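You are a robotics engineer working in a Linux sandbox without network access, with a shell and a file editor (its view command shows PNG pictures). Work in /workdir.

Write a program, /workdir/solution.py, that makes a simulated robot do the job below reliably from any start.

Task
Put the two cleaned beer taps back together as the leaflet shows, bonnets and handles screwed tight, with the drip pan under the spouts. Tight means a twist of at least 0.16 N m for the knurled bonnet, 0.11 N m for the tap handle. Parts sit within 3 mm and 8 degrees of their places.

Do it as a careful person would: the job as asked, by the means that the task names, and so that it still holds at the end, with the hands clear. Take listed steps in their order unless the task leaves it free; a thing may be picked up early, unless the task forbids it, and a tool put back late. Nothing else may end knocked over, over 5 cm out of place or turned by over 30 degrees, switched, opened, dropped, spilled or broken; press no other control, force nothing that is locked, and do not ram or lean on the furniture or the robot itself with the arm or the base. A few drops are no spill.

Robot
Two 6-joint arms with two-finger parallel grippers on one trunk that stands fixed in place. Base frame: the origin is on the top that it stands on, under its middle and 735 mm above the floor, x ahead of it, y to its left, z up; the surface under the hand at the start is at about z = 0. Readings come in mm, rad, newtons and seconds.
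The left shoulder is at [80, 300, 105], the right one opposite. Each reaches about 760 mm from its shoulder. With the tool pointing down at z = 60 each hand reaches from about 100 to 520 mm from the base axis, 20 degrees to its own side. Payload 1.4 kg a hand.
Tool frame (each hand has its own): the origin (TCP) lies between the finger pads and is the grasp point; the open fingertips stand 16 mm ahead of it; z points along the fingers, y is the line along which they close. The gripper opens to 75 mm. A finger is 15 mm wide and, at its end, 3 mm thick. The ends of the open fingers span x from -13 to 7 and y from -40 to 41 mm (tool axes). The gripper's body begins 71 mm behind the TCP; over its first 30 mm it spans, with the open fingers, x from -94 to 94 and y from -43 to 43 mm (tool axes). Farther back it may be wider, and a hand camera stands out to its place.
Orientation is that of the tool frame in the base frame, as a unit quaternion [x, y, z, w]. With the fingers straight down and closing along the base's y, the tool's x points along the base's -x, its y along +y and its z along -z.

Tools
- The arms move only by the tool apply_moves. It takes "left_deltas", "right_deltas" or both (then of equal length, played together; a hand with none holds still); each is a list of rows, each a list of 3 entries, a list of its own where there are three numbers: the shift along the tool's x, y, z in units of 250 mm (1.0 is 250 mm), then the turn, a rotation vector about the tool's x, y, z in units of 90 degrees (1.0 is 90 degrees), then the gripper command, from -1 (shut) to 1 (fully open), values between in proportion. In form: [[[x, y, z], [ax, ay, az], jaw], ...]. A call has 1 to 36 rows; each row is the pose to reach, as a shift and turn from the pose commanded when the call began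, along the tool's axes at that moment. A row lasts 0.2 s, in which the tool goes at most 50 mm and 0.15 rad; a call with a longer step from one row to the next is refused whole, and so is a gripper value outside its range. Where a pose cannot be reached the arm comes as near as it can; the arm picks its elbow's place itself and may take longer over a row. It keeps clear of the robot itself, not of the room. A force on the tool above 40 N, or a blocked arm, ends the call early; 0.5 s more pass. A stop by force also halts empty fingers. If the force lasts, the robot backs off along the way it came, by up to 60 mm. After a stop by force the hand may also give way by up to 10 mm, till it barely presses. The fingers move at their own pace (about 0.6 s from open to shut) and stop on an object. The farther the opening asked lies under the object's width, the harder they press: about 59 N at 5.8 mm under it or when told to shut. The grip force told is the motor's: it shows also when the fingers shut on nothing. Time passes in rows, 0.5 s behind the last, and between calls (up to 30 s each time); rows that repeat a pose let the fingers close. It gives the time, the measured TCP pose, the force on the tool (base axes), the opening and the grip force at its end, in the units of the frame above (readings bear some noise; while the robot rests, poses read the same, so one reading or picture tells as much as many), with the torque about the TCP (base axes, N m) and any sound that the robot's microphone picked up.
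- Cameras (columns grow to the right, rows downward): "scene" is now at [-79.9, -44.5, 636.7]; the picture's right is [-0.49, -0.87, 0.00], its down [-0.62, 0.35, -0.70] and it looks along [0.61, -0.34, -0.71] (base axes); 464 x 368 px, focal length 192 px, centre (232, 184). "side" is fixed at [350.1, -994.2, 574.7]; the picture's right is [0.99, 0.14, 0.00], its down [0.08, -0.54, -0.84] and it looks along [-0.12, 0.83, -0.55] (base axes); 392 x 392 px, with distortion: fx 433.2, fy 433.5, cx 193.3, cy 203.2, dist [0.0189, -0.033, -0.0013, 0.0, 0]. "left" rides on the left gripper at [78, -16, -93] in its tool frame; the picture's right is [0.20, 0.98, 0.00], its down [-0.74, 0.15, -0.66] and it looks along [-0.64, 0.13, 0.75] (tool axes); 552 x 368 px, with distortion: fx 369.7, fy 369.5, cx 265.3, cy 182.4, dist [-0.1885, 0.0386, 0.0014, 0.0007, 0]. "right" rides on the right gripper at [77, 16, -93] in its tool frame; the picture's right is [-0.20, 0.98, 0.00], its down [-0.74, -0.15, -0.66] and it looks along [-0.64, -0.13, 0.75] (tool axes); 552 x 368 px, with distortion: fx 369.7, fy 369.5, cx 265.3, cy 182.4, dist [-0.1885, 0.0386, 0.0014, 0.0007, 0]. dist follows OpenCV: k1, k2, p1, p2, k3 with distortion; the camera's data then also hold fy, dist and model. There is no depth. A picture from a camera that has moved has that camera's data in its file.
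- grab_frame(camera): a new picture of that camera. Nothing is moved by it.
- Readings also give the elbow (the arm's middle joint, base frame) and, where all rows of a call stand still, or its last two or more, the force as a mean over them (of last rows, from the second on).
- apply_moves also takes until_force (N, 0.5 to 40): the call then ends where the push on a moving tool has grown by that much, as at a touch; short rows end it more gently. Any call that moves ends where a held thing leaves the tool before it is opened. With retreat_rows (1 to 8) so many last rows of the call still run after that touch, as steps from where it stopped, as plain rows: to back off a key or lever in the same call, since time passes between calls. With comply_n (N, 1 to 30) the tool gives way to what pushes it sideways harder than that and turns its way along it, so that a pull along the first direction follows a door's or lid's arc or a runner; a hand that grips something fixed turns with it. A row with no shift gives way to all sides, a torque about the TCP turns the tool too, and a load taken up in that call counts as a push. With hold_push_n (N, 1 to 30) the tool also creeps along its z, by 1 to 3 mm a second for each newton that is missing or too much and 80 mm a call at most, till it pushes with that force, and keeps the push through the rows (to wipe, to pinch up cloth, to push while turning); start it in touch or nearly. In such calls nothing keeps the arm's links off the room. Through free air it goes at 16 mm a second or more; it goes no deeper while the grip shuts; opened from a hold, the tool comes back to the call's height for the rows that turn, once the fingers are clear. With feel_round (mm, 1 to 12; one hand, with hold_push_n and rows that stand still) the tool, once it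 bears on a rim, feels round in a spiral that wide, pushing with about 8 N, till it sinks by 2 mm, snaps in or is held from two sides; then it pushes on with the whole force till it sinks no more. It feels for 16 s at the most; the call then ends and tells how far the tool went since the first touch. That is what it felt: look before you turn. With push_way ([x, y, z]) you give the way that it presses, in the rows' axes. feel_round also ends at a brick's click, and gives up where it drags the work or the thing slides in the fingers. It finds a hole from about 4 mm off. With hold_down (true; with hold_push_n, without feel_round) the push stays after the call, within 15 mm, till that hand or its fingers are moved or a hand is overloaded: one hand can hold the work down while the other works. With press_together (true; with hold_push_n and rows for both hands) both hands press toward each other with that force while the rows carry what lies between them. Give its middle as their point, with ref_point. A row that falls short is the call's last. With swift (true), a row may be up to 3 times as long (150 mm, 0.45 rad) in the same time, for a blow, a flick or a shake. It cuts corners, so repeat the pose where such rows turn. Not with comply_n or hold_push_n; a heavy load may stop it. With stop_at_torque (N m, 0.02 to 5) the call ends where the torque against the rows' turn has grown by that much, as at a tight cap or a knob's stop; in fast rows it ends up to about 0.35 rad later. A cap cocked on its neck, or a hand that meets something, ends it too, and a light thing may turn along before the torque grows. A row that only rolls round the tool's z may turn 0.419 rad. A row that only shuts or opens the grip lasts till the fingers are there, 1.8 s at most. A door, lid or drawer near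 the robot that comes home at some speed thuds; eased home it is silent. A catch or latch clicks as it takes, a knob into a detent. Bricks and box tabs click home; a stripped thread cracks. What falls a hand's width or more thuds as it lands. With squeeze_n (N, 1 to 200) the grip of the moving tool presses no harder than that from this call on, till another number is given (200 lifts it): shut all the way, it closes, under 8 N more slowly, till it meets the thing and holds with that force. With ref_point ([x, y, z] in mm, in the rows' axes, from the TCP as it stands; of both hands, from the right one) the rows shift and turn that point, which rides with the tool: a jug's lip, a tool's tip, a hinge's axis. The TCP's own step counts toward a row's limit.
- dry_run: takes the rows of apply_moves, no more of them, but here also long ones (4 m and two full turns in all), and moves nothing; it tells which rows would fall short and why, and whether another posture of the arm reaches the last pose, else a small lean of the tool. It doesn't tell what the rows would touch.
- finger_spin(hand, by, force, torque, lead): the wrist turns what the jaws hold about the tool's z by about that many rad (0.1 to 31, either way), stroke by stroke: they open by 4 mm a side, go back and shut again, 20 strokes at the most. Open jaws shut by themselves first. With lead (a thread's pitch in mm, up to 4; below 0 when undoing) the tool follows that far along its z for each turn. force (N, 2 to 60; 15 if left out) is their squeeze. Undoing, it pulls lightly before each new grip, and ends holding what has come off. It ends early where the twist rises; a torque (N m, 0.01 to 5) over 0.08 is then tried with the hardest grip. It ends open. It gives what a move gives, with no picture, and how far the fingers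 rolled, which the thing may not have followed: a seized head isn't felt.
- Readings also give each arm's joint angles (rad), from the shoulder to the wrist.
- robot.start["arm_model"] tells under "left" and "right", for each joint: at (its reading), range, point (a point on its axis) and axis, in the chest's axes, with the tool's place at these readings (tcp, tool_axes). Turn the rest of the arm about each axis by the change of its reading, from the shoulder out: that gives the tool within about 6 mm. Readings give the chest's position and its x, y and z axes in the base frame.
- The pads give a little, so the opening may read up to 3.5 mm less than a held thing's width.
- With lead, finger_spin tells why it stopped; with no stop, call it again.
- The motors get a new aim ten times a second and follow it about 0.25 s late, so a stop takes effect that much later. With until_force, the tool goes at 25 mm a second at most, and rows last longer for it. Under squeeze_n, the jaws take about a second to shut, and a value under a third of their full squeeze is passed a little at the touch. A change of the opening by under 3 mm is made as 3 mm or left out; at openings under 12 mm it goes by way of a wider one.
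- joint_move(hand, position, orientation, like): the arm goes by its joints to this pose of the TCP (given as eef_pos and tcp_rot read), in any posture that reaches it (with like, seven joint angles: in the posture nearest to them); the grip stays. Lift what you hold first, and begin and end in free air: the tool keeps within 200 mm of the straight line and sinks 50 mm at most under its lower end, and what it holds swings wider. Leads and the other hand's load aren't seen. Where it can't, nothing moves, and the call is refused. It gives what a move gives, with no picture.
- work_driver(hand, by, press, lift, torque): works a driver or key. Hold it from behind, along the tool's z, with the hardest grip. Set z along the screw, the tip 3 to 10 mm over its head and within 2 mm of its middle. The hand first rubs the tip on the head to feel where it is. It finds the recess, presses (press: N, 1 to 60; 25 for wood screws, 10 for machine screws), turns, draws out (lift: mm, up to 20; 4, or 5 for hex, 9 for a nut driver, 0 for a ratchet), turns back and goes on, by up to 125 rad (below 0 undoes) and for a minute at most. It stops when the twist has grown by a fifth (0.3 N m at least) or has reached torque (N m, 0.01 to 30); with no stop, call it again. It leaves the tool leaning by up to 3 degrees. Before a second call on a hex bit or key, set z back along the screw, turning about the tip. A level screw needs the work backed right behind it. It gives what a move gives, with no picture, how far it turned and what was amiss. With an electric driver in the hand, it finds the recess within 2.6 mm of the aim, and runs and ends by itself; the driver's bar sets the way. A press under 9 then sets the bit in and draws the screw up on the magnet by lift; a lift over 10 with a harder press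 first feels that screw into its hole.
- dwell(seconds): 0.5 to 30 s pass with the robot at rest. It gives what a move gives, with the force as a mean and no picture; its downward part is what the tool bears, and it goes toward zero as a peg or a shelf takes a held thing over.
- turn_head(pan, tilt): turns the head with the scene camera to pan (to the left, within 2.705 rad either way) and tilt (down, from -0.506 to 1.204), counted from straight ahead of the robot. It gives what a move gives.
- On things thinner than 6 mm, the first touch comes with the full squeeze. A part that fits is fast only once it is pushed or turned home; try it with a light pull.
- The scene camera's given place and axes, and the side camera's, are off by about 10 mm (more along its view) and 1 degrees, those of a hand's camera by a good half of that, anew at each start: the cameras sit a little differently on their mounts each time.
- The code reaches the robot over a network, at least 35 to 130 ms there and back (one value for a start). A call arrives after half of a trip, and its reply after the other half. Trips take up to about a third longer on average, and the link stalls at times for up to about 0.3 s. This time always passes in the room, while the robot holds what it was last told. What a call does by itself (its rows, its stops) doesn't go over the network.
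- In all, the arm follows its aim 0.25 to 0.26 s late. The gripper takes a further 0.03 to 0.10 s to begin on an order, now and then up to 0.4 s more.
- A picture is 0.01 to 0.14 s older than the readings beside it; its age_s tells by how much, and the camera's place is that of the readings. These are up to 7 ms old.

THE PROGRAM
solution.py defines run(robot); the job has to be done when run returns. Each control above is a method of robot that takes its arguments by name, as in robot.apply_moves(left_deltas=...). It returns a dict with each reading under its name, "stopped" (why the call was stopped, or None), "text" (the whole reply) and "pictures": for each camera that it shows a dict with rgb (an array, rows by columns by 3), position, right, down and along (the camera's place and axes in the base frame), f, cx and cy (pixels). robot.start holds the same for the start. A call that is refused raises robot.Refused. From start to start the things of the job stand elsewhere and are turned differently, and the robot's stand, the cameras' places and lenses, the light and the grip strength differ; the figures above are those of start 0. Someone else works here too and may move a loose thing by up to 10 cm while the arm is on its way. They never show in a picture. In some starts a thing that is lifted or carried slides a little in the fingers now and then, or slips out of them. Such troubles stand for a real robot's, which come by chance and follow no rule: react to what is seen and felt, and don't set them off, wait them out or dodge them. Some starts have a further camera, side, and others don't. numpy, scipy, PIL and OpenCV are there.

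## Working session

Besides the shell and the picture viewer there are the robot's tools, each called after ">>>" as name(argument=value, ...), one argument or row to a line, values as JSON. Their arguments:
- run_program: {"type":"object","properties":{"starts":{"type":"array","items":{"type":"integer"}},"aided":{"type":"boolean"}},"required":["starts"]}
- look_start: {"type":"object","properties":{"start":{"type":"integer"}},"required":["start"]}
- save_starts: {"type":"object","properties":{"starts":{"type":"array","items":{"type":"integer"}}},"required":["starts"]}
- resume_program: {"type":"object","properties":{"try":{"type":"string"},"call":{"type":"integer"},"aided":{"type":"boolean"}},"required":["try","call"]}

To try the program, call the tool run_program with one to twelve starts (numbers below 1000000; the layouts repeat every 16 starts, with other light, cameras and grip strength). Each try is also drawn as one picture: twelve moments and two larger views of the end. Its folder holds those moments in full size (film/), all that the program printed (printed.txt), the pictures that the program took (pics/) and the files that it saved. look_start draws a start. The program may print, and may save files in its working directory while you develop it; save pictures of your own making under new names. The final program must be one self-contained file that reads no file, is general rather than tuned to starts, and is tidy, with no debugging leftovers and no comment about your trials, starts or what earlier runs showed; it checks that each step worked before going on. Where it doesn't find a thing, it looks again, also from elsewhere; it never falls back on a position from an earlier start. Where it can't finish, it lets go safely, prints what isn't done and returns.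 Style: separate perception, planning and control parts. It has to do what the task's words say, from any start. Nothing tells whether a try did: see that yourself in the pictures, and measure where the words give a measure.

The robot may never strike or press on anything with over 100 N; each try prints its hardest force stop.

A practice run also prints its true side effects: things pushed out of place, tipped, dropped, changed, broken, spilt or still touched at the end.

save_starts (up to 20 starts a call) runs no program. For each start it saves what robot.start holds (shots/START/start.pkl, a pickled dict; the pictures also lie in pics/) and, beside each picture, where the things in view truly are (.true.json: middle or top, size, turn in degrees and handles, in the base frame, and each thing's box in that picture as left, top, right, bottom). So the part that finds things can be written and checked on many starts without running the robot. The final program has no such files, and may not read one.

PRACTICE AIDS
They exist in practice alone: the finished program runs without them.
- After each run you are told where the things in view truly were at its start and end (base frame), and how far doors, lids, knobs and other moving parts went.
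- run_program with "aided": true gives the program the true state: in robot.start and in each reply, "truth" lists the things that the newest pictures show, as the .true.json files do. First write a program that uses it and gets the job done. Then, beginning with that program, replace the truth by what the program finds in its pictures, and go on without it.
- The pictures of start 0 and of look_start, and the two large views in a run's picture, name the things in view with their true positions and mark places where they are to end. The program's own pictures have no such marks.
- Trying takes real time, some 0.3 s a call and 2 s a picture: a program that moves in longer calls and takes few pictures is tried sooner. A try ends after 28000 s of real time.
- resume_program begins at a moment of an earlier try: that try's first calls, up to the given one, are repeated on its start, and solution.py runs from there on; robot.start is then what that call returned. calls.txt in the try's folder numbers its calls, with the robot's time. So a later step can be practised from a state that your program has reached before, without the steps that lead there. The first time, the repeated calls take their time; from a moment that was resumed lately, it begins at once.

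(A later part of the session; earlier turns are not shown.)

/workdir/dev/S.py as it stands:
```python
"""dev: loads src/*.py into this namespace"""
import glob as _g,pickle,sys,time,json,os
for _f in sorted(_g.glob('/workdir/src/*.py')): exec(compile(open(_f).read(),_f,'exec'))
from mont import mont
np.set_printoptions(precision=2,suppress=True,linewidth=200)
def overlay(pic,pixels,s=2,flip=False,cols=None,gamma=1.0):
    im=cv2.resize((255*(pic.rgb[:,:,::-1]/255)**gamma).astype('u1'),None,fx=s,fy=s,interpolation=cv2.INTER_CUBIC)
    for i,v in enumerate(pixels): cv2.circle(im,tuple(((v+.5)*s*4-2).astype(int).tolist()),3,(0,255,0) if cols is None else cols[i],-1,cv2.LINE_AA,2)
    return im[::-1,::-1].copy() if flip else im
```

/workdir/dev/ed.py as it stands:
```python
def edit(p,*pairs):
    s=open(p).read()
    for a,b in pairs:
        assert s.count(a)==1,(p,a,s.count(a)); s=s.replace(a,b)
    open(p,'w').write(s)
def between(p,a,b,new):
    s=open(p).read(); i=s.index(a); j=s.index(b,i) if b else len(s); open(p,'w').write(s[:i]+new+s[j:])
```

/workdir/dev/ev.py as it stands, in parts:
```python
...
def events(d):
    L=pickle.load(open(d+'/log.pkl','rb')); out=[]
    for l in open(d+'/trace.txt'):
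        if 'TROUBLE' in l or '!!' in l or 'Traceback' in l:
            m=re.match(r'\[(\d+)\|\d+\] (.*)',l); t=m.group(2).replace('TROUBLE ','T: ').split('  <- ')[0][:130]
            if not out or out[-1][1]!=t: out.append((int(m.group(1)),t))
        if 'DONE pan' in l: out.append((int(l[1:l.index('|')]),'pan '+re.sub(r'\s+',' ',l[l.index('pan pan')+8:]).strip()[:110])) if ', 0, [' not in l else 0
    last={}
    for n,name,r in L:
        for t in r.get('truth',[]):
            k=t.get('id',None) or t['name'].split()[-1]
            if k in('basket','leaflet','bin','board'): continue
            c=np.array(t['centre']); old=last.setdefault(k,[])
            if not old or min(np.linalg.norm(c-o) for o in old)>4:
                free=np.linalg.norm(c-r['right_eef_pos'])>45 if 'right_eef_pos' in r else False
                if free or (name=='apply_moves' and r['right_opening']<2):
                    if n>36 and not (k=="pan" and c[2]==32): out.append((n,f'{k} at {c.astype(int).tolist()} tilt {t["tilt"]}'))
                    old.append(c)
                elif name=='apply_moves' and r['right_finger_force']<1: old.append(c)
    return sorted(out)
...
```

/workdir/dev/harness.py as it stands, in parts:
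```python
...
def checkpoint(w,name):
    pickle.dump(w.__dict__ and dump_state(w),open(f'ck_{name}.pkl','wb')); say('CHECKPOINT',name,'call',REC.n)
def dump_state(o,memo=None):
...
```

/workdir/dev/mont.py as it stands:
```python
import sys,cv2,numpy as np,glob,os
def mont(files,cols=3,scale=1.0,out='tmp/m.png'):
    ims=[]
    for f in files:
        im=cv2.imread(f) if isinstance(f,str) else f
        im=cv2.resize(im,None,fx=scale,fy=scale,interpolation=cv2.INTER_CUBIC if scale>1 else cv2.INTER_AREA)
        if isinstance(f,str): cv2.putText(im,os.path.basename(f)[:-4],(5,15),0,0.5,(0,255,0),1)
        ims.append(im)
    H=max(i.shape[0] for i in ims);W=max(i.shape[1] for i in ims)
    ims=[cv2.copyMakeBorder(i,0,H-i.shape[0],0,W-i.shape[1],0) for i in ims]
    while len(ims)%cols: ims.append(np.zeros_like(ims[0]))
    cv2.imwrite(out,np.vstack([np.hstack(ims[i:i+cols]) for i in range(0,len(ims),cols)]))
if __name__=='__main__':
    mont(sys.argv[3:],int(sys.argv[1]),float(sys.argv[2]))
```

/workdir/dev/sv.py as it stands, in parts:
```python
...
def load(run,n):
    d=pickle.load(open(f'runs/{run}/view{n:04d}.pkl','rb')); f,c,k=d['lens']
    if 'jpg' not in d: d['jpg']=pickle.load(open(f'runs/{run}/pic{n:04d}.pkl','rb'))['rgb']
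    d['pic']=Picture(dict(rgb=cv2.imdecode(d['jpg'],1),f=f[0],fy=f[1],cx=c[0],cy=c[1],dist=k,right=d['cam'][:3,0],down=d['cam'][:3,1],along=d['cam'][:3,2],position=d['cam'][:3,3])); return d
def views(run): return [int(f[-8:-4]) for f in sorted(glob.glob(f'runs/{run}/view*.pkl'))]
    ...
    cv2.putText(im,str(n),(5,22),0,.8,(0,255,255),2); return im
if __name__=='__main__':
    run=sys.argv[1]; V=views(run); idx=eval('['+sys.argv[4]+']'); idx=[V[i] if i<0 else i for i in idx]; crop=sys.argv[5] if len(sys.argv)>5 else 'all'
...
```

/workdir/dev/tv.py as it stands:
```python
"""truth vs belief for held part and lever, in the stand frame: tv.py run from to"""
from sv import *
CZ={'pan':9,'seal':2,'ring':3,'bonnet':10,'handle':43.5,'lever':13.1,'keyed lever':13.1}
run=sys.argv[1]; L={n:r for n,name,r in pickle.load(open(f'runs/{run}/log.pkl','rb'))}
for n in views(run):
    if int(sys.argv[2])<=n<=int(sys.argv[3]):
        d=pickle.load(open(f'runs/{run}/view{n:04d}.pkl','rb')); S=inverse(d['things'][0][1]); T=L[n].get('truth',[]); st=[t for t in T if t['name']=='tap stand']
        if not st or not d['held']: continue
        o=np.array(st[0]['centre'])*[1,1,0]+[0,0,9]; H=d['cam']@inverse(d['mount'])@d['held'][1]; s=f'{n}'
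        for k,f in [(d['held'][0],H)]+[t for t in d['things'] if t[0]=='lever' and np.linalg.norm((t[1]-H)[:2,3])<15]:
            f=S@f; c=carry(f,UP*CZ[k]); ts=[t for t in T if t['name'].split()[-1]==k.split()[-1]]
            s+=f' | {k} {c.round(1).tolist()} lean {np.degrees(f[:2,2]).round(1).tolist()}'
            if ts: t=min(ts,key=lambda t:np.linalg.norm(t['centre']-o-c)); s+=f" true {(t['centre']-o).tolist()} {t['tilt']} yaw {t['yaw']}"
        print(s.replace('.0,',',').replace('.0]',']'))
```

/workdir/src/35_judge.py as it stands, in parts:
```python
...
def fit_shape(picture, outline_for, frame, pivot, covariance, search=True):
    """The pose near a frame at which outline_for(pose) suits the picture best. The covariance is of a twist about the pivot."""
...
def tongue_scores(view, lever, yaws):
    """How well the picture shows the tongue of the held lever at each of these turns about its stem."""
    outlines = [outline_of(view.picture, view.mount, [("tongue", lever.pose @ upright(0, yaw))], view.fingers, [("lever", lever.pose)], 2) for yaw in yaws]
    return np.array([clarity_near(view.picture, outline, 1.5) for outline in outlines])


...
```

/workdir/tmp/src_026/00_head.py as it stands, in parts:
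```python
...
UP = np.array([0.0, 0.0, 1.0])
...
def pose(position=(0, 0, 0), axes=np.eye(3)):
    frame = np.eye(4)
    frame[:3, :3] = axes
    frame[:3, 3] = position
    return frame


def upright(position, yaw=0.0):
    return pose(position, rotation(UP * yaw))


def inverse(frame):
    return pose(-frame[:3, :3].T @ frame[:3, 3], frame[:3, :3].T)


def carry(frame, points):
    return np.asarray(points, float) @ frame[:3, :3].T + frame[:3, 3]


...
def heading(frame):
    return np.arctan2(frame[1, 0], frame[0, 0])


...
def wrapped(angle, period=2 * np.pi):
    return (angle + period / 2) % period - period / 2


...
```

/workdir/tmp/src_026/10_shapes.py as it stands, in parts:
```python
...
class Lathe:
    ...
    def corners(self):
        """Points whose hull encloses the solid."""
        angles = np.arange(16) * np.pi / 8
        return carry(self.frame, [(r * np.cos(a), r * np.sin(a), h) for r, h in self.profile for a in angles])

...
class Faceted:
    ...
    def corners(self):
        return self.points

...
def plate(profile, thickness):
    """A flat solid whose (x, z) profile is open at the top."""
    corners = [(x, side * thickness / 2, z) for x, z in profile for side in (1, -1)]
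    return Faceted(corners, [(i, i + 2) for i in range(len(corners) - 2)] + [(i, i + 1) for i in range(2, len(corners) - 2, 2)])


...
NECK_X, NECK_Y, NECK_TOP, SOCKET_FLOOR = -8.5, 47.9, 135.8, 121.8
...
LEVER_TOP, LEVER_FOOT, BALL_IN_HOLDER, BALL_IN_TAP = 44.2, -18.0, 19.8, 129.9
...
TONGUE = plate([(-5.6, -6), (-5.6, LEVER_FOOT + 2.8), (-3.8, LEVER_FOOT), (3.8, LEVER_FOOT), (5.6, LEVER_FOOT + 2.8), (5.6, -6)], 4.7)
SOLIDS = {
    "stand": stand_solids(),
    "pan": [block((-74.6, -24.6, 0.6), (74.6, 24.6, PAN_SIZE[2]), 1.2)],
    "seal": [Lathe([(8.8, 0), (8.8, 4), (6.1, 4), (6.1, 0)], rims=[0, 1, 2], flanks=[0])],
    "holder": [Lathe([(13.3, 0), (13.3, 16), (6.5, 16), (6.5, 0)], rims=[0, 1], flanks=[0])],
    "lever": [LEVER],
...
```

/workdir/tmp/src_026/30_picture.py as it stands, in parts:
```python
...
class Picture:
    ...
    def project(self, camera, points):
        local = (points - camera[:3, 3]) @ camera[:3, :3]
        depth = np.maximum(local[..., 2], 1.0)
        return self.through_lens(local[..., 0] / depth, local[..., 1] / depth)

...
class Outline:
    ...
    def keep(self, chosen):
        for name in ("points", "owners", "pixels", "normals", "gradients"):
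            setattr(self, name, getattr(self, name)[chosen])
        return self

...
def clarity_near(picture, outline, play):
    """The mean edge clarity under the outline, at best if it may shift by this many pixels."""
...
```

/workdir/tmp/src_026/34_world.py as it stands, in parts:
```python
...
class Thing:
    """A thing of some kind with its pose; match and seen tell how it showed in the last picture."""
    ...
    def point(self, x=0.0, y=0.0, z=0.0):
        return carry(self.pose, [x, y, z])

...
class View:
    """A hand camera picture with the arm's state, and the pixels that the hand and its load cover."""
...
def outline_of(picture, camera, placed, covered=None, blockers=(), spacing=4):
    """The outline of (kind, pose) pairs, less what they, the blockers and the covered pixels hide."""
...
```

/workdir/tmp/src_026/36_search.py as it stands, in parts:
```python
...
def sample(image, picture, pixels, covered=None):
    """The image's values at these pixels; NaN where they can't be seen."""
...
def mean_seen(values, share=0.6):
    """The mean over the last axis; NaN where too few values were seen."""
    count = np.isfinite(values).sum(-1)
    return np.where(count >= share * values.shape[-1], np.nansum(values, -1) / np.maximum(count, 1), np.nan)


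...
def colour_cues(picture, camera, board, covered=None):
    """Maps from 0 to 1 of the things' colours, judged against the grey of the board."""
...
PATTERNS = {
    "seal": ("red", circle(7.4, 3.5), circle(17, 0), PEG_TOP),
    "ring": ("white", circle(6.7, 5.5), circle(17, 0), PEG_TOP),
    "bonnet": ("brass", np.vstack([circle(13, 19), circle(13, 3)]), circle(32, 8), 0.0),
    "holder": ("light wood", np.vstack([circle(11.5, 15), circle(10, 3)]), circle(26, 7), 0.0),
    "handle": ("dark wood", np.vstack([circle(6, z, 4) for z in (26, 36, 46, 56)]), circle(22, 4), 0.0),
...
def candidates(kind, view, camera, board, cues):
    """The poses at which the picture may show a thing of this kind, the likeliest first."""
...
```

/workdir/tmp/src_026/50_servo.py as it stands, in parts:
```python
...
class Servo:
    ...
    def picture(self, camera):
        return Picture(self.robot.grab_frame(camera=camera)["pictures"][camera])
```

View /workdir/tmp/m.png

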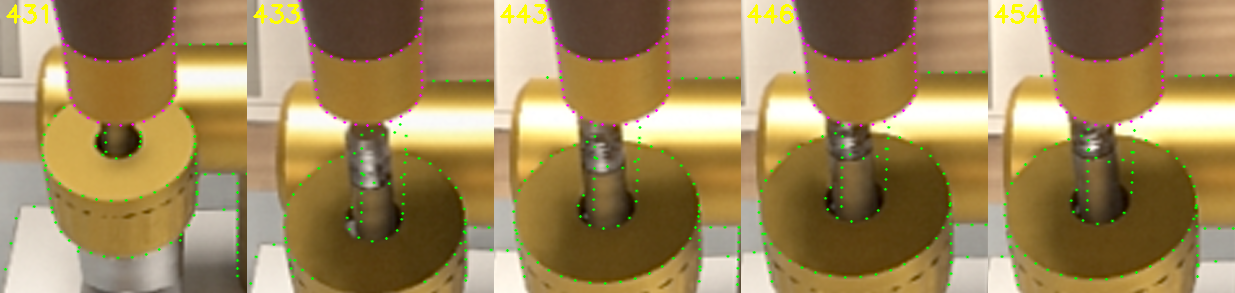

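```bash
cd /workdir && export PYTHONPATH=$PYTHONPATH:dev; cat > dev/ins.py <<'E'
"""per task: insertion tries; believed and true lean of the lever at the first try"""
from sv import *
import re,collections
C=collections.Counter()
for d in sorted(sum([glob.glob(f'runs/{r}*') for r in sys.argv[1:]],[])):
    run=d.split('/')[1]; L=pickle.load(open(d+'/log.pkl','rb')); out=[]; task=None; tries=collections.defaultdict(list); prev=''
    for l in open(d+'/trace.txt'):
        m=re.match(r'\[(\d+)\|\d+\] (.*)',l)
        if not m: continue
        n,t=int(m.group(1)),m.group(2)
        if t.startswith('CHECKPOINT'): task=t.split()[1]
        if t.startswith('glide') and prev.startswith('dip') and task[:3]!='pan': tries[task].append(n)
        prev=t
    for task,ns in tries.items():
        s=f'{task[0]}{task[-2:].strip("rgtel")}x{len(ns)-task.startswith("bon")}'
        if not task.startswith(('lever','seal')):
            side=-1 if '-' in task else 1; v=[n for n in views(run) if n<ns[0]][-1]; D=pickle.load(open(f'{d}/view{v:04d}.pkl','rb')); S=inverse(D['things'][0][1])
            f=[S@f for k,f in D['things'] if k=='lever' and (S@f)[1,3]*side>0 and f[2,3]>100][0]
            tt=[t['tilt'] for n,name,r in L if n<=v for t in r.get('truth',[]) if t['name']=='tap lever' and t['centre'][2]>145 and (t['centre'][1]+262)*side>0][-1]
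            C[task[0],tt]+=1; s+=f'({np.degrees(f[0,2]):.1f},{np.degrees(f[1,2]):.1f}|{tt})'
        out.append(s)
    print(run[1:].replace('_start','/'),' '.join(out))
print(sorted(C.items()))
E
python dev/ins.py 026 028
```

```text
26/19 l-1x1 l1x2 r-1x1(-0.3,0.1|0) r1x1(-0.5,0.1|0) b-1x1(1.9,-0.4|0) b1x1(-0.5,0.4|0) h-1x1(1.4,-0.5|0) h1x1(-0.6,-0.4|0)
26/20 l-1x2 l1x2 r-1x1(-0.0,-0.4|0) r1x1(-0.5,-0.0|0) b-1x1(-0.6,-0.4|0) b1x1(-0.4,0.6|0) h-1x1(-1.1,-0.2|0) h1x1(-0.8,-0.1|0)
26/22 l-1x1 l1x1 r-1x1(0.2,-0.4|0) r1x1(-0.7,-0.3|0) b-1x1(-0.4,-0.2|0) b1x1(-0.7,0.2|0) h-1x1(-1.2,0.2|0) h1x1(-1.0,-0.3|0)
26/24 l-1x1 l1x1 r-1x1(-0.1,-0.1|0) r1x1(-0.5,0.0|0) b-1x1(-0.6,0.2|0) b1x1(-0.8,0.3|0) h-1x1(-0.7,0.0|0) h1x1(-0.9,-0.5|0)
26/27 l-1x1 l1x2 r-1x1(-0.1,-0.0|0) r1x1(-0.5,-0.2|0) b-1x1(-0.9,-0.0|0) b1x1(-0.3,-0.2|0) h-1x1(-1.4,-0.3|0) h1x1(-0.8,-0.3|0)
26/29 l-1x3 l1x1 r-1x1(-0.1,-0.3|0) r1x1(-0.5,0.0|0) b-1x1(-1.0,-0.3|0) b1x1(-0.7,0.2|0) h-1x1(-1.4,0.0|0) h1x1(-0.9,-0.1|0)
26/30 l-1x2 l1x7 r-1x1(0.2,-0.3|0) r1x1(-0.4,-0.1|0) b-1x1(0.5,-0.3|0) b1x1(-0.4,0.3|0) h-1x1(-0.2,-0.1|0) h1x1(-0.9,-0.2|0)
28/28 l-1x1
28/31 l-1x1 l1x1 r-1x1(-0.1,-0.1|0) r1x1(-0.4,-0.2|0) b-1x1(-0.5,-0.3|0) b1x1(-0.5,-0.4|0) h-1x1(-0.9,-0.2|0) h1x1(-0.3,-0.3|0)
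28/32 l-1x1 l1x1 r-1x1(-0.2,0.0|0) r1x1(-0.4,-0.2|0) b-1x1(-0.8,0.1|0) b1x1(-0.7,-0.0|0) h-1x1(-0.1,-0.2|0) h1x1(-0.5,-0.4|0)
28/33 l-1x1 l1x6 r-1x1(-0.2,0.0|0) r1x1(-0.5,0.0|0) b-1x1(-0.2,0.1|0) b1x1(0.3,0.7|0) h-1x1(-0.8,-0.3|0) h1x1(-1.1,-0.3|0)
28/34 l-1x2 l1x4 r-1x1(-0.0,-0.2|0) r1x1(-0.2,-0.4|0) b-1x1(-0.3,-0.8|0) b1x1(-0.6,1.0|0) h-1x1(-0.2,-0.2|0) h1x1(-1.0,-0.3|0)
28/35 l-1x1 l1x1 r-1x1(-0.2,-0.4|0) r1x1(-0.5,-0.2|0) b-1x1(-0.7,-0.4|0) b1x1(-0.6,0.4|0) h-1x1(-0.7,-0.2|0) h1x1(0.6,-0.5|0)
28/36 l-1x1 l1x1 r-1x1(-0.1,-0.1|0) r1x1(-0.2,0.0|0) b-1x1(-0.3,0.2|0) b1x1(-0.4,0.7|0) h-1x1(-0.9,-0.1|0) h1x1(0.3,-0.1|0)
28/39 l-1x2 l1x1 r-1x1(-0.1,-0.1|0) r1x1(-0.3,-0.1|0) b-1x1(-0.4,-0.1|0) b1x1(-1.0,0.5|0) h-1x1(-0.7,0.2|0) h1x9(2.0,-4.7|0)
28/40 l-1x1
28/46 l-1x10 l1x1 r-1x1(-0.3,-0.2|0) r1x1(-0.3,-0.1|0) b-1x1(-0.2,-0.0|0) b1x1(0.2,0.6|0) h-1x1(-0.5,-0.4|0) h1x1(-0.5,-0.2|0)
28/60 l-1x1 l1x1 r-1x1(-0.4,0.2|0) r1x1(-0.2,0.1|0) b-1x1(-0.1,0.3|0) b1x1(-0.6,0.3|0) h-1x1(-0.8,0.1|0) h1x1(-1.2,-0.3|0)
[(('b', 0), 32), (('h', 0), 32), (('r', 0), 32)]
```

```bash
cd /workdir && export PYTHONPATH=$PYTHONPATH:dev; cat > dev/ins2.py <<'E'
"""lever tries: believed foot x,y before / after, true yaw, true tilt, height after"""
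from sv import *
import re,collections
for d in sorted(sum([glob.glob(f'runs/{r}*') for r in sys.argv[1:]],[])):
    run=d.split('/')[1]; L={n:r for n,name,r in pickle.load(open(d+'/log.pkl','rb'))}; task=None; tries=collections.defaultdict(list); prev=''; V=views(run)
    for l in open(d+'/trace.txt'):
        m=re.match(r'\[(\d+)\|\d+\] (.*)',l)
        if not m: continue
        n,t=int(m.group(1)),m.group(2)
        if t.startswith('CHECKPOINT'): task=t.split()[1]
        if t.startswith('glide') and prev.startswith('dip') and task[:3]=='lev': tries[task].append(n)
        prev=t
    def state(v):
        D=pickle.load(open(f'{d}/view{v:04d}.pkl','rb')); f=inverse(D['things'][0][1])@D['cam']@inverse(D['mount'])@D['held'][1]; p=carry(f,UP*LEVER_FOOT)
        T=L[v].get('truth',[]); ts=[t for t in T if t['name']=='tap lever' and t['centre'][2]>145 and (t['centre'][1]+262)*p[1]>0]
        return p-[NECK_X,np.sign(p[1])*NECK_Y,SOCKET_FLOOR],np.degrees(wrapped(heading(f),np.pi)),ts and (round((ts[0]['yaw'])%180-90),ts[0]['tilt'],ts[0]['centre'][2])
    for task,ns in tries.items():
        s=''
        for n in ns[:7]:
            a=state([v for v in V if v<n][-1]); b=state([v for v in V if v>n][0])
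            if a[0][2]<-50: continue
            s+=f" [{b[0][0]:.1f},{a[0][1]:.1f}>{b[0][1]:.1f} z{b[0][2]:.0f} y{b[1]:.0f}/{a[2] and a[2][0]}]"
        print(run[1:].replace('_start','/'),task[5:],s)
E
python dev/ins2.py 026 028_start3 028_start4 028_start6
```

```text
26/19 -1  [-0.4,0.1>0.2 z-9 y-0/-1]
26/19 1  [0.1,0.1>-0.5 z-3 y1/8] [0.0,-0.3>-0.6 z-6 y-0/5]Traceback (most recent call last):
  File "/workdir/dev/ins2.py", line 20, in <module>
    a=state([v for v in V if v<n][-1]); b=state([v for v in V if v>n][0])
                                          ~~~~~^^^^^^^^^^^^^^^^^^^^^^^^^^
  File "/workdir/dev/ins2.py", line 14, in state
    D=pickle.load(open(f'{d}/view{v:04d}.pkl','rb')); f=inverse(D['things'][0][1])@D['cam']@inverse(D['mount'])@D['held'][1]; p=carry(f,UP*LEVER_FOOT)
                                                                                                                ~~~~~~~~~^^^
TypeError: 'NoneType' object is not subscriptable
```

```bash
cd /workdir && export PYTHONPATH=$PYTHONPATH:dev; python - <<'E'
from ed import *
edit('dev/ins2.py',("""; b=state([v for v in V if v>n][0])
            if a[0][2]<-50: continue
""","""
            if a[0][2]<-50: continue
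            b=state([v for v in V if v>n][0])
"""))
E
python dev/ins2.py 026 028_start3 028_start4 028_start6
```

```text
26/19 -1  [-0.4,0.1>0.2 z-9 y-0/-1]
26/19 1  [0.1,0.1>-0.5 z-3 y1/8] [0.0,-0.3>-0.6 z-6 y-0/5]
26/20 -1  [0.7,-0.1>-0.3 z-10 y-0/0]
26/20 1  [0.4,-0.2>-0.3 z-3 y0/6] [0.2,0.2>-0.3 z-9 y-0/6]
26/22 -1  [1.0,0.2>-0.3 z-10 y-0/0]
26/22 1  [0.2,0.4>-0.1 z-10 y0/5]
26/24 -1  [0.7,-0.3>-0.3 z-10 y0/2]
26/24 1  [0.9,-0.1>0.3 z-10 y0/0]
26/27 -1  [0.7,0.5>0.1 z-10 y-0/1]
26/27 1  [0.1,0.4>-0.4 z-3 y0/8] [0.3,0.3>-0.4 z-6 y-0/7]
26/29 -1  [0.0,0.6>-0.6 z-2 y0/9] [0.2,-0.1>-0.7 z-2 y0/7] [-0.0,0.6>-0.4 z-6 y-0/6]
26/29 1  [0.1,0.4>-0.1 z-10 y-0/5]
26/30 -1  [0.5,0.2>-0.0 z-10 y0/1]
26/30 1  [0.5,0.0>-0.6 z-3 y0/9] [0.7,0.2>-0.7 z-3 y-0/8] [0.6,0.6>-0.7 z-3 y-0/8] [0.4,-0.5>-0.7 z-3 y-0/7] [0.5,0.3>-0.7 z-3 y-0/7] [-0.1,0.6>-0.6 z-3 y-0/7] [0.0,1.4>-0.3 z-5 y-0/6]
28/31 -1  [0.6,0.2>-0.1 z-9 y0/2]
28/31 1  [0.5,0.1>-0.4 z-3 y0/9]
28/32 -1  [-0.1,-0.2>0.3 z-10 y-0/2]
28/32 1  [0.2,-0.0>-0.4 z-8 y0/6]
28/33 -1  [-0.1,-0.1>0.1 z-10 y0/0]
28/33 1  [0.5,-0.3>-0.5 z-3 y0/8] [0.4,-0.1>-0.5 z-3 y0/8] [0.2,0.1>-0.5 z-3 y0/7] [0.2,-0.7>-0.4 z-3 y0/7] [0.6,-0.3>-0.4 z-3 y0/7] [-0.1,-0.2>-0.2 z-8 y0/6]
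28/34 -1  [0.5,0.2>0.2 z-10 y-0/0]
28/34 1  [0.3,-0.2>-0.6 z-3 y0/8] [0.4,0.2>-0.7 z-3 y0/7] [0.4,0.2>-0.6 z-3 y0/7] [0.3,-0.7>-0.5 z-3 y0/6]
28/35 -1  [-0.1,0.1>0.1 z-10 y-0/0]
28/35 1  [0.1,-0.6>0.2 z-10 y-0/0]
28/36 -1  [0.7,0.1>0.3 z-9 y-0/0]
28/36 1  [0.3,0.0>-0.2 z-9 y0/5]
28/39 -1  [1.0,0.1>-0.0 z-10 y-0/-1]
28/39 1  [0.6,0.1>-0.1 z-10 y0/0]
28/40 -1  [0.5,0.2>0.3 z-9 y-0/1]
28/46 -1  [1.0,-0.1>-1.0 z-1 y-0/20] [1.0,-0.3>-0.2 z-1 y-0/21] [1.3,0.2>0.1 z-1 y-0/23] [0.6,-0.6>-0.5 z-1 y-0/25] [1.5,0.0>-0.2 z-1 y-0/26] [0.5,-0.1>-0.2 z-1 y0/26] [0.1,0.7>0.2 z2 y-0/27]
28/46 1  [0.5,-0.2>-0.0 z-10 y-0/3]
28/60 -1  [0.1,0.1>-0.0 z-9 y-0/0]
28/60 1  [0.7,0.2>-0.2 z-10 y0/5]
```

```bash
cd /workdir && export PYTHONPATH=$PYTHONPATH:dev; cat > dev/tong.py <<'E'
from sv import *
def cases(pats):
    for d in sorted(sum([glob.glob(f'runs/{r}*') for r in pats],[])):
        run=d.split('/')[1]; L={n:r for n,name,r in pickle.load(open(d+'/log.pkl','rb'))}; seq=[]
        for v in views(run):
            D=pickle.load(open(f'{d}/view{v:04d}.pkl','rb'))
            if D['held'] and D['held'][0]=='lever': seq.append(v)
            else:
                if len(seq)==4:
                    out=[]; tr=None
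                    for n in seq[1:]:
                        D=load(run,n); H=D['cam']@inverse(D['mount'])@D['held'][1]
                        ts=[t for t in L[n].get('truth',[]) if t['name']=='tap lever' and np.linalg.norm(t['centre']-H[:3,3])<45]
                        if ts: tr=wrapped(np.radians(ts[0]['yaw']+90)-heading(H),np.pi)
                        out.append((View(D['pic'],D['joints'],D['sense'],D['mount'],D['opening']),Thing('lever',D['held'][1])))
                    if tr is not None: yield run,seq,out,tr
                seq=[]
if __name__=='__main__':
    ims=[]
    for run,seq,out,tr in cases(sys.argv[1:]):
        view,lever=out[-1]; u=view.picture.project(view.mount,lever.point(z=-8)).astype(int); s=4
        o=outline_of(view.picture,view.mount,[("tongue",lever.pose@upright(0,tr))],view.fingers,[("lever",lever.pose)],4)
        im=overlay(view.picture,o.pixels,s,True,[(0,255,0)]*len(o),.75); u=view.picture.size-1-u; im=im[(u[1]-24)*s:(u[1]+28)*s,(u[0]-24)*s:(u[0]+24)*s].copy()
        cv2.putText(im,f'{run[9:]} {np.degrees(tr):.0f}',(2,14),0,.5,(0,255,255),1); ims.append(im)
    mont(ims,6,1)
E
python dev/tong.py 028_start46 028_start33 026_start30 028_start35
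```

```text
(no output)
```

View /workdir/tmp/m.png

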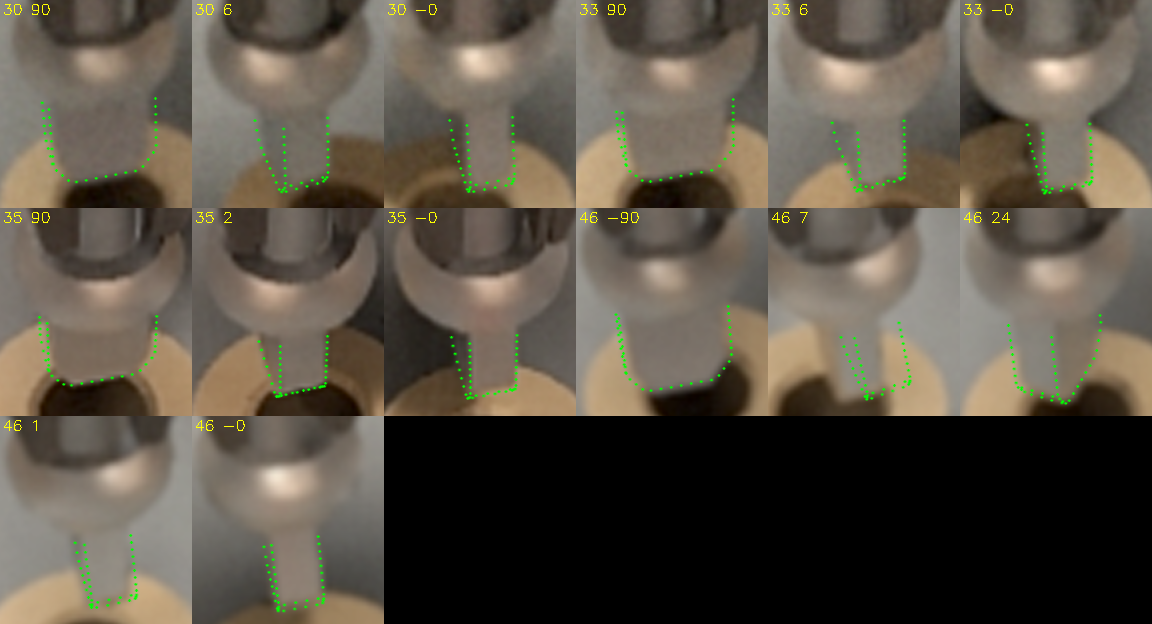

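```bash
cd /workdir && export PYTHONPATH=$PYTHONPATH:dev; cat > dev/tong2.py <<'E'
from tong import *
Y=np.radians(np.arange(-90,90,3))
def sc(view,lever,sil,play):
    out=[]
    for yaw in Y:
        f=lever.pose@upright(0,yaw); o=outline_of(view.picture,view.mount,[("tongue",f)],view.fingers,[("lever",lever.pose)],2)
        if sil:
            eq=ConvexHull(view.picture.project(view.mount,carry(f,TONGUE.corners()))).equations; o.keep((o.pixels@eq[:,:2].T+eq[:,2]).max(1)>-.15)
        out.append(clarity_near(view.picture,o,play))
    return np.array(out)
R=[]
for run,seq,out,tr in cases(sys.argv[1:]):
    R.append([np.degrees(tr)]+[np.degrees(wrapped(Y[sum(sc(v,l,s,p) for v,l in out).argmax()]-tr,np.pi)) for s,p in ((0,1.5),(1,1.5),(1,2.5))]+[np.degrees(out[0][1].pose[1,2])])
R=np.array(R); R=R[np.argsort(np.abs(R[:,0]),kind='stable')]
for r in R.T: print(' '.join(f'{x:3.0f}' for x in r))
E
time python dev/tong2.py 026 028
```

```text
  0  -0  -0   0   0  -0  -0  -0  -0   0   0  -0  -0  -0  -0   1  -1  -1   1   2   2   2   3   3   3   4   5   5   5   6   6   7   7   9  17  24  90 -90  90  90  90  90 -90 -90 -90  90  90 -90  90 -90  90  90 -90 -90
 -9   0  -6  -6  -9  -9   0  -9  -3  -9  -9   0  -9  -6   0 -13  -5  -5 -10   1   1  -2   0  -0  -0   2   1   1   1   0   0   2 -19  -3  55  -0   0  -3  -6  -3  -3  -3  -3  -3  -3  -3  -6  -6  -6  -3  -3  -3  -6  -6
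 -9   0   0  -6  -9  -9   0  -9  -9  -9  -9   0  -9  -6   0 -22  -5  -5  -1   1   1   1   0  -0  -0  -1  -2   1  -2   0   0   2 -37  -3  -2   3  -3  -3   0  -3  -3  45  -3   3  -6  -3  -3  -3   0   3   3  -3  -6  -3
-12   0  -3  -6  -9  -9   0  -9  -9 -12 -15   0  -9 -12   0 -19  -8  -5  -1   1   1   1   0  -0  -0  -1  -2   1  -2   0   0   2 -10  -3  16   3  -3  -3   0  -3  -3  -6  -3   3  -6  -3  -3  -3   0   3  -6   0  -6  -3
 -1  -0   0   0  -0   0   0   0   0   0   0  -0  -0   0  -0   5  -1   0  -0   0  -0   0   0  -0   0   1   0  -0  -1  -0  -1   0   5  -0  -4  -0  -0  -0  -0  -0   0  -0  -1   0   0   0  -0  -0   0   0   0   1   0  -0
real	3m3.353s
user	2m25.635s
sys	0m0.898s
```

```bash
cd /workdir && export PYTHONPATH=$PYTHONPATH:dev; cat > dev/tong3.py <<'E'
from tong import *
import S
Y=np.radians(np.arange(-30,21,3))
R=[]
for run,seq,out,tr in cases(sys.argv[1:]):
    if abs(tr)>.2 or abs(out[0][1].pose[1,2])>.03: continue
    r=[np.degrees(tr)]
    for th,hw in ((4.5,5.6),(4.3,5.6),(4.5,5.2)):
        SOLIDS['tongue'][0]=plate([(-hw,-6),(-hw,LEVER_FOOT+2.8),(-hw+1.8,LEVER_FOOT),(hw-1.8,LEVER_FOOT),(hw,LEVER_FOOT+2.8),(hw,-6)],th)
        s=sum(tongue_scores(v,l,Y) for v,l in out); r+=[np.degrees(Y[s.argmax()]-tr),s.max()*33]
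    R.append(r)
R=np.array(R); R=R[np.argsort(np.abs(R[:,0]),kind='stable')]
for r in R.T: print(' '.join(f'{x:3.0f}' for x in r),'|',r.mean().round(1))
E
time python dev/tong3.py 026 028
```

```text
  0  -0  -0   0   0  -0  -0  -0  -0   0   0  -0  -0  -0  -0  -1  -1   1   2   2   2   3   3   3   4   5   5   5   6   6   7   9 | 1.9
 -9   0  -6  -6  -9  -9   0  -9  -3  -6  -9   0  -6  -6   0  -5  -5  -7   1   1   1   0  -0   3   2   1   1   1   0   0   2  -0 | -2.6
 53  56  51  64  57  54  45  55  50  59  57  61  53  51  54  57  57  58  58  68  49  49  58  52  51  54  64  61  56  44  58  59 | 55.4
 -9   0  -6  -6  -9  -9  -6  -9  -3  -6  -9   0  -6  -6   3  -5  -5  -4   1   1   1   0   3   3   2   1   4   1   3   3   2  -0 | -2.2
 47  53  49  58  56  53  44  52  46  55  54  57  48  46  51  53  54  53  56  64  47  45  55  51  50  55  60  58  53  43  55  57 | 52.4
 -9  -6  -6  -6  -9  -9   0  -9  -3  -6  -9   0  -6  -6   0  -5  -5  -7   1   1   1   0  -0   3   2   1   1   1   0   0   2  -0 | -2.8
 55  58  51  65  58  55  46  55  51  60  57  60  54  51  52  59  58  60  57  68  49  49  58  51  52  57  64  62  57  44  59  60 | 56.0
real	0m29.658s
user	0m27.786s
sys	0m0.326s
```

```bash
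cd /workdir && export PYTHONPATH=$PYTHONPATH:dev; cat dev/replay.py | head -30; for d in runs/02[68]_*; do grep SURVEY $d/trace.txt | python -c "
import sys,re,numpy as np
L=eval(sys.stdin.read().split('SURVEY')[1]); print('$d'[6:],' '.join(f'{k[:2]}{int(n)}' for k,p,n in sorted(L,key=lambda t:(t[0],t[1][1])) if k!='stand'))"; done; python dev/sv.py 028_start40 3 0.75 13,15,17,19,21,23 all
```

```text
"""offline replay of a run's readings and pictures"""
from S import *
import os
class Tape:
    def __init__(s,run):
        s.run=run; s.log=pickle.load(open(f'runs/{run}/log.pkl','rb'))
        p=f'runs/{run}/start.pkl'; s.start=pickle.load(open(p if os.path.exists(p) else f'shots/{run.split("start")[1]}/start.pkl','rb'))
        s.Refused=Exception; s.i=0
    def pic(s,n,cam='right'):
        p=f'runs/{s.run}/pic{n:04d}.pkl'
        if os.path.exists(p):
            d=pickle.load(open(p,'rb')); d['rgb']=cv2.imdecode(d['rgb'],1); return d
        import glob
        k=[m for m,name,_ in s.log if name=='grab_frame'].index(n); b=sorted(glob.glob(f'runs/{s.run}/pics/*_{cam}.png'))[k+1][:-4]; d=json.load(open(b+'.json')); d['rgb']=cv2.imread(b+'.png')[:,:,::-1]; return d
    def grab_frame(s,camera): return {'pictures':{camera:s.pic(s.n,camera)}}
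    def frames(s,w,last=10**9):
        for n,name,r in s.log:
            if n>last: return
            s.n=n
            if name=='grab_frame': yield n
            elif 'right_eef_pos' in r: w.servo._take(r)
def survey(run,verbose=True,last=35):
    t=Tape(run); w=Worker(t); shots=[]; k=0; out=[]
    for n in t.frames(w,last):
        if len(shots)<3:
            shots.append((w.servo.picture('right'),w.servo.opening))
            if len(shots)==3: w.arm.mount=find_mount(shots,w.told_mount)
            continue
        t0=time.time(); b=w.tool(); v=w.look(); t1=time.time()
        if 0<k<14: discover(w.world,v,w.board,PARTS)
26_start19 bo7 bo5 ha5 ha4 ho6 ho3 le7 le6 pa5 ri6 ri5 se4 se6
26_start20 bo7 bo6 ha8 ha5 ho8 ho3 le8 le6 pa5 ri6 ri5 se4 se6
26_start22 bo6 bo6 ha5 ha4 ho7 ho3 le6 le7 pa5 ri6 ri6 se3 se6
26_start24 bo7 bo5 ha6 ha5 ho8 ho1 le8 le6 pa5 ri7 ri5 se4 se6
26_start27 bo7 bo6 ha4 ha4 ho7 ho3 le7 le7 pa5 ri6 ri6 se4 se6
26_start29 bo7 bo5 ha5 ha5 ho6 ho2 le8 le5 pa5 ri5 ri4 se4 se6
26_start30 bo7 bo6 ha7 ha5 ho8 ho2 le8 le5 pa5 ri7 ri5 se3 se6
28_start28 bo7 bo6 ha5 ha5 ho6 ho3 le7 le6 pa5 ri6 ri5 se4 se5
28_start31 bo7 bo7 ha4 ha5 ho6 ho3 le7 le6 pa5 ri6 ri5 se4 se6
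28_start32 bo7 bo5 ha5 ha5 ho6 ho3 le7 le6 pa5 ri6 ri5 se4 se4
28_start33 bo7 bo6 ha5 ha6 ho7 ho2 le8 le6 pa5 ri6 ri4 se4 se4
28_start34 bo7 bo6 ha6 ha5 ho7 ho2 le8 le5 pa5 ri7 ri4 se4 se5
28_start35 bo7 bo5 ha5 ha5 ho6 ho2 le7 le6 pa5 ri4 ri4 se4 se4
28_start36 bo7 bo5 ha5 ha4 ho8 ho3 le8 le6 pa5 ri7 ri6 se4 se6
28_start39 bo7 bo6 ha6 ha6 ho8 ho2 le8 le6 pa5 ri6 ri4 se4 se6
28_start40 bo7 bo6 ha5 ha6 ho8 ho1 le8 le1 pa5 ri6 ri4 se4 se6
28_start46 bo7 bo5 ha5 ha4 ho8 ho1 le8 le6 pa5 ri7 ri6 se3 se6
28_start60 bo7 bo6 ha5 ha4 ho7 ho2 le8 le6 pa5 ri7 ri4 se4 se5
```

View /workdir/tmp/m.png

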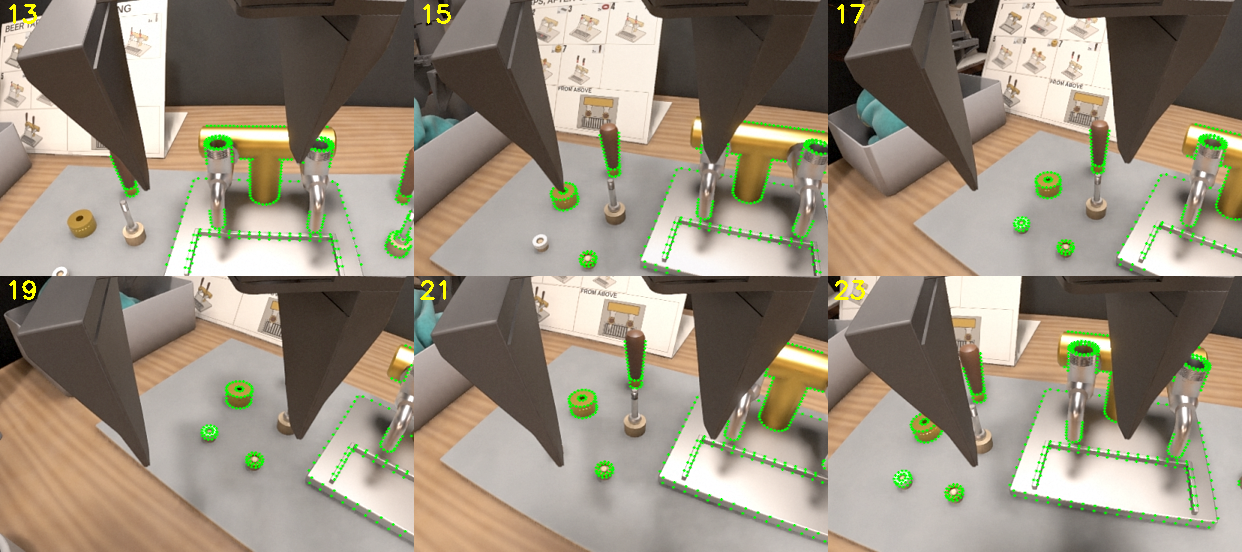

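```bash
cd /workdir && export PYTHONPATH=$PYTHONPATH:dev; sed -n 30,50p dev/replay.py; cat > dev/h1.py <<'E'
from sv import *
board=upright((358,-260,0))
for run in ('028_start40','026_start24'):
  for n in (13,15,17,21,23):
    d=load(run,n); v=View(d['pic'],d['joints'],d['sense'],d['mount'],d['opening']); cues=colour_cues(d['pic'],d['cam'],board,v.covered)
    S=d['things'][0][1]; p=carry(S,[-25,160,0]); colour,inside,outside,h=PATTERNS['holder']
    f=lambda c,pts: float(mean_seen(sample(cues[c],d['pic'],d['pic'].project(d['cam'],p+pts),v.covered)).round(2))
    c=[x[:2,3].round() for x in candidates('holder',v,d['cam'],board,cues)]
    m=[fit_shape(d['pic'],lambda fr:outline_of(d['pic'],d['cam'],[('holder',fr)],v.covered,bl),upright(p),p,np.diag([2,2,.1,.002,.002,.002])**2).match.__round__(2) for bl in ([],[('lever',upright(p+UP*BALL_IN_HOLDER))])]
    print(run,n,f(colour,inside),f(colour,outside),f('grey',outside),c,m)
E
python dev/h1.py; python dev/sv.py 028_start40 2 1 21 all plain
```

```text
        if 0<k<14: discover(w.world,v,w.board,PARTS)
        k+=1; out.append(w.stand.match if w.stand.seen>60 else np.nan)
        if verbose: print(n,f'{t1-t0:.2f}',(twist_between(b,w.tool())*[1,1,1,1e3,1e3,1e3]).round(1),w.stand.seen,' '.join(f'{x.kind[:2]}{x.match*100:.0f}' for x in w.world.things if x.seen>=10))
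    return w,out
if __name__=='__main__':
    for run in sys.argv[2:]:
        w,out=survey(run,last=int(sys.argv[1]))
        print({k:(w.arm.errors[s]*np.where(w.arm.spread[s]<.1,1e3,1)).round(1).tolist() for k,s in w.arm.slot.items()})
028_start40 13 0.39 0.0 1.0 [array([ 516., -308.]), array([ 516., -380.]), array([ 368., -425.]), array([ 513., -218.])] [np.float64(0.81), np.float64(0.84)]
028_start40 15 0.37 0.0 1.0 [array([510.,   8.])] [np.float64(0.82), np.float64(0.83)]
028_start40 17 0.32 0.0 1.0 [array([ 516., -182.]), array([363., 102.]), array([510.,  10.])] [np.float64(0.82), np.float64(0.84)]
028_start40 21 0.4 0.0 1.0 [array([508.,   2.]), array([458., 102.])] [np.float64(0.81), np.float64(0.84)]
028_start40 23 nan nan nan [array([ 516., -232.]), array([ 516., -165.]), array([ 508., -392.]), array([313., 102.])] [np.float64(0.79), np.float64(0.83)]
026_start24 13 0.44 0.0 1.0 [array([ 516., -160.]), array([ 363., -422.]), array([ 516., -385.]), array([516.,  38.])] [np.float64(0.79), np.float64(0.83)]
026_start24 15 0.35 0.0 1.0 [array([ 510., -318.]), array([513.,   5.])] [np.float64(0.79), np.float64(0.83)]
026_start24 17 0.35 0.0 1.0 [array([510.,   0.]), array([ 513., -185.]), array([356., 100.])] [np.float64(0.81), np.float64(0.83)]
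026_start24 21 0.36 0.0 1.0 [array([510.,   8.]), array([448., 100.]), array([198., -85.])] [np.float64(0.81), np.float64(0.83)]
026_start24 23 0.31 nan nan [array([ 516., -232.]), array([ 510., -398.]), array([ 513., -168.]), array([338., 100.])] [np.float64(0.78), np.float64(0.84)]
```

View /workdir/tmp/m.png

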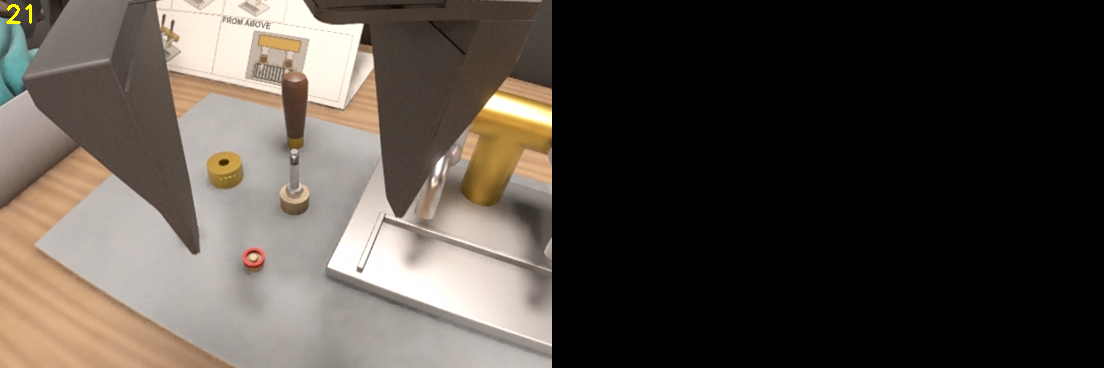

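```bash
cd /workdir && export PYTHONPATH=$PYTHONPATH:dev; python dev/sv.py 028_start28 6 1.5 171,174,176,180,182,186 "[220,170,360,340]"; python dev/tv.py 028_start28 170 190
```

```text
174 | lever [-22.2, -156.3, 32.2] lean [3.7, -3.5] true [-23, -157, 33] 0 yaw -44.0
176 | lever [-24.1, -157.8, 35.6] lean [8.6, 1.3] true [-26, -158, 36] 7 yaw -35.0
178 | lever [-25, -157.7, 41.8] lean [9.1, 0.9] true [-27, -158, 42] 7 yaw -35.0
180 | lever [-25, -157.6, 48.7] lean [9.4, 0.9] true [-27, -158, 49] 6 yaw -35.0
182 | keyed lever [-24.5, -156.8, 75.8] lean [0.6, -0.4] true [-26, -156, 76] 14 yaw -120.0
186 | keyed lever [-22.5, -157.2, 48.3] lean [-1.6, 0.6] true [-24, -156, 48] 16 yaw -120.0
```

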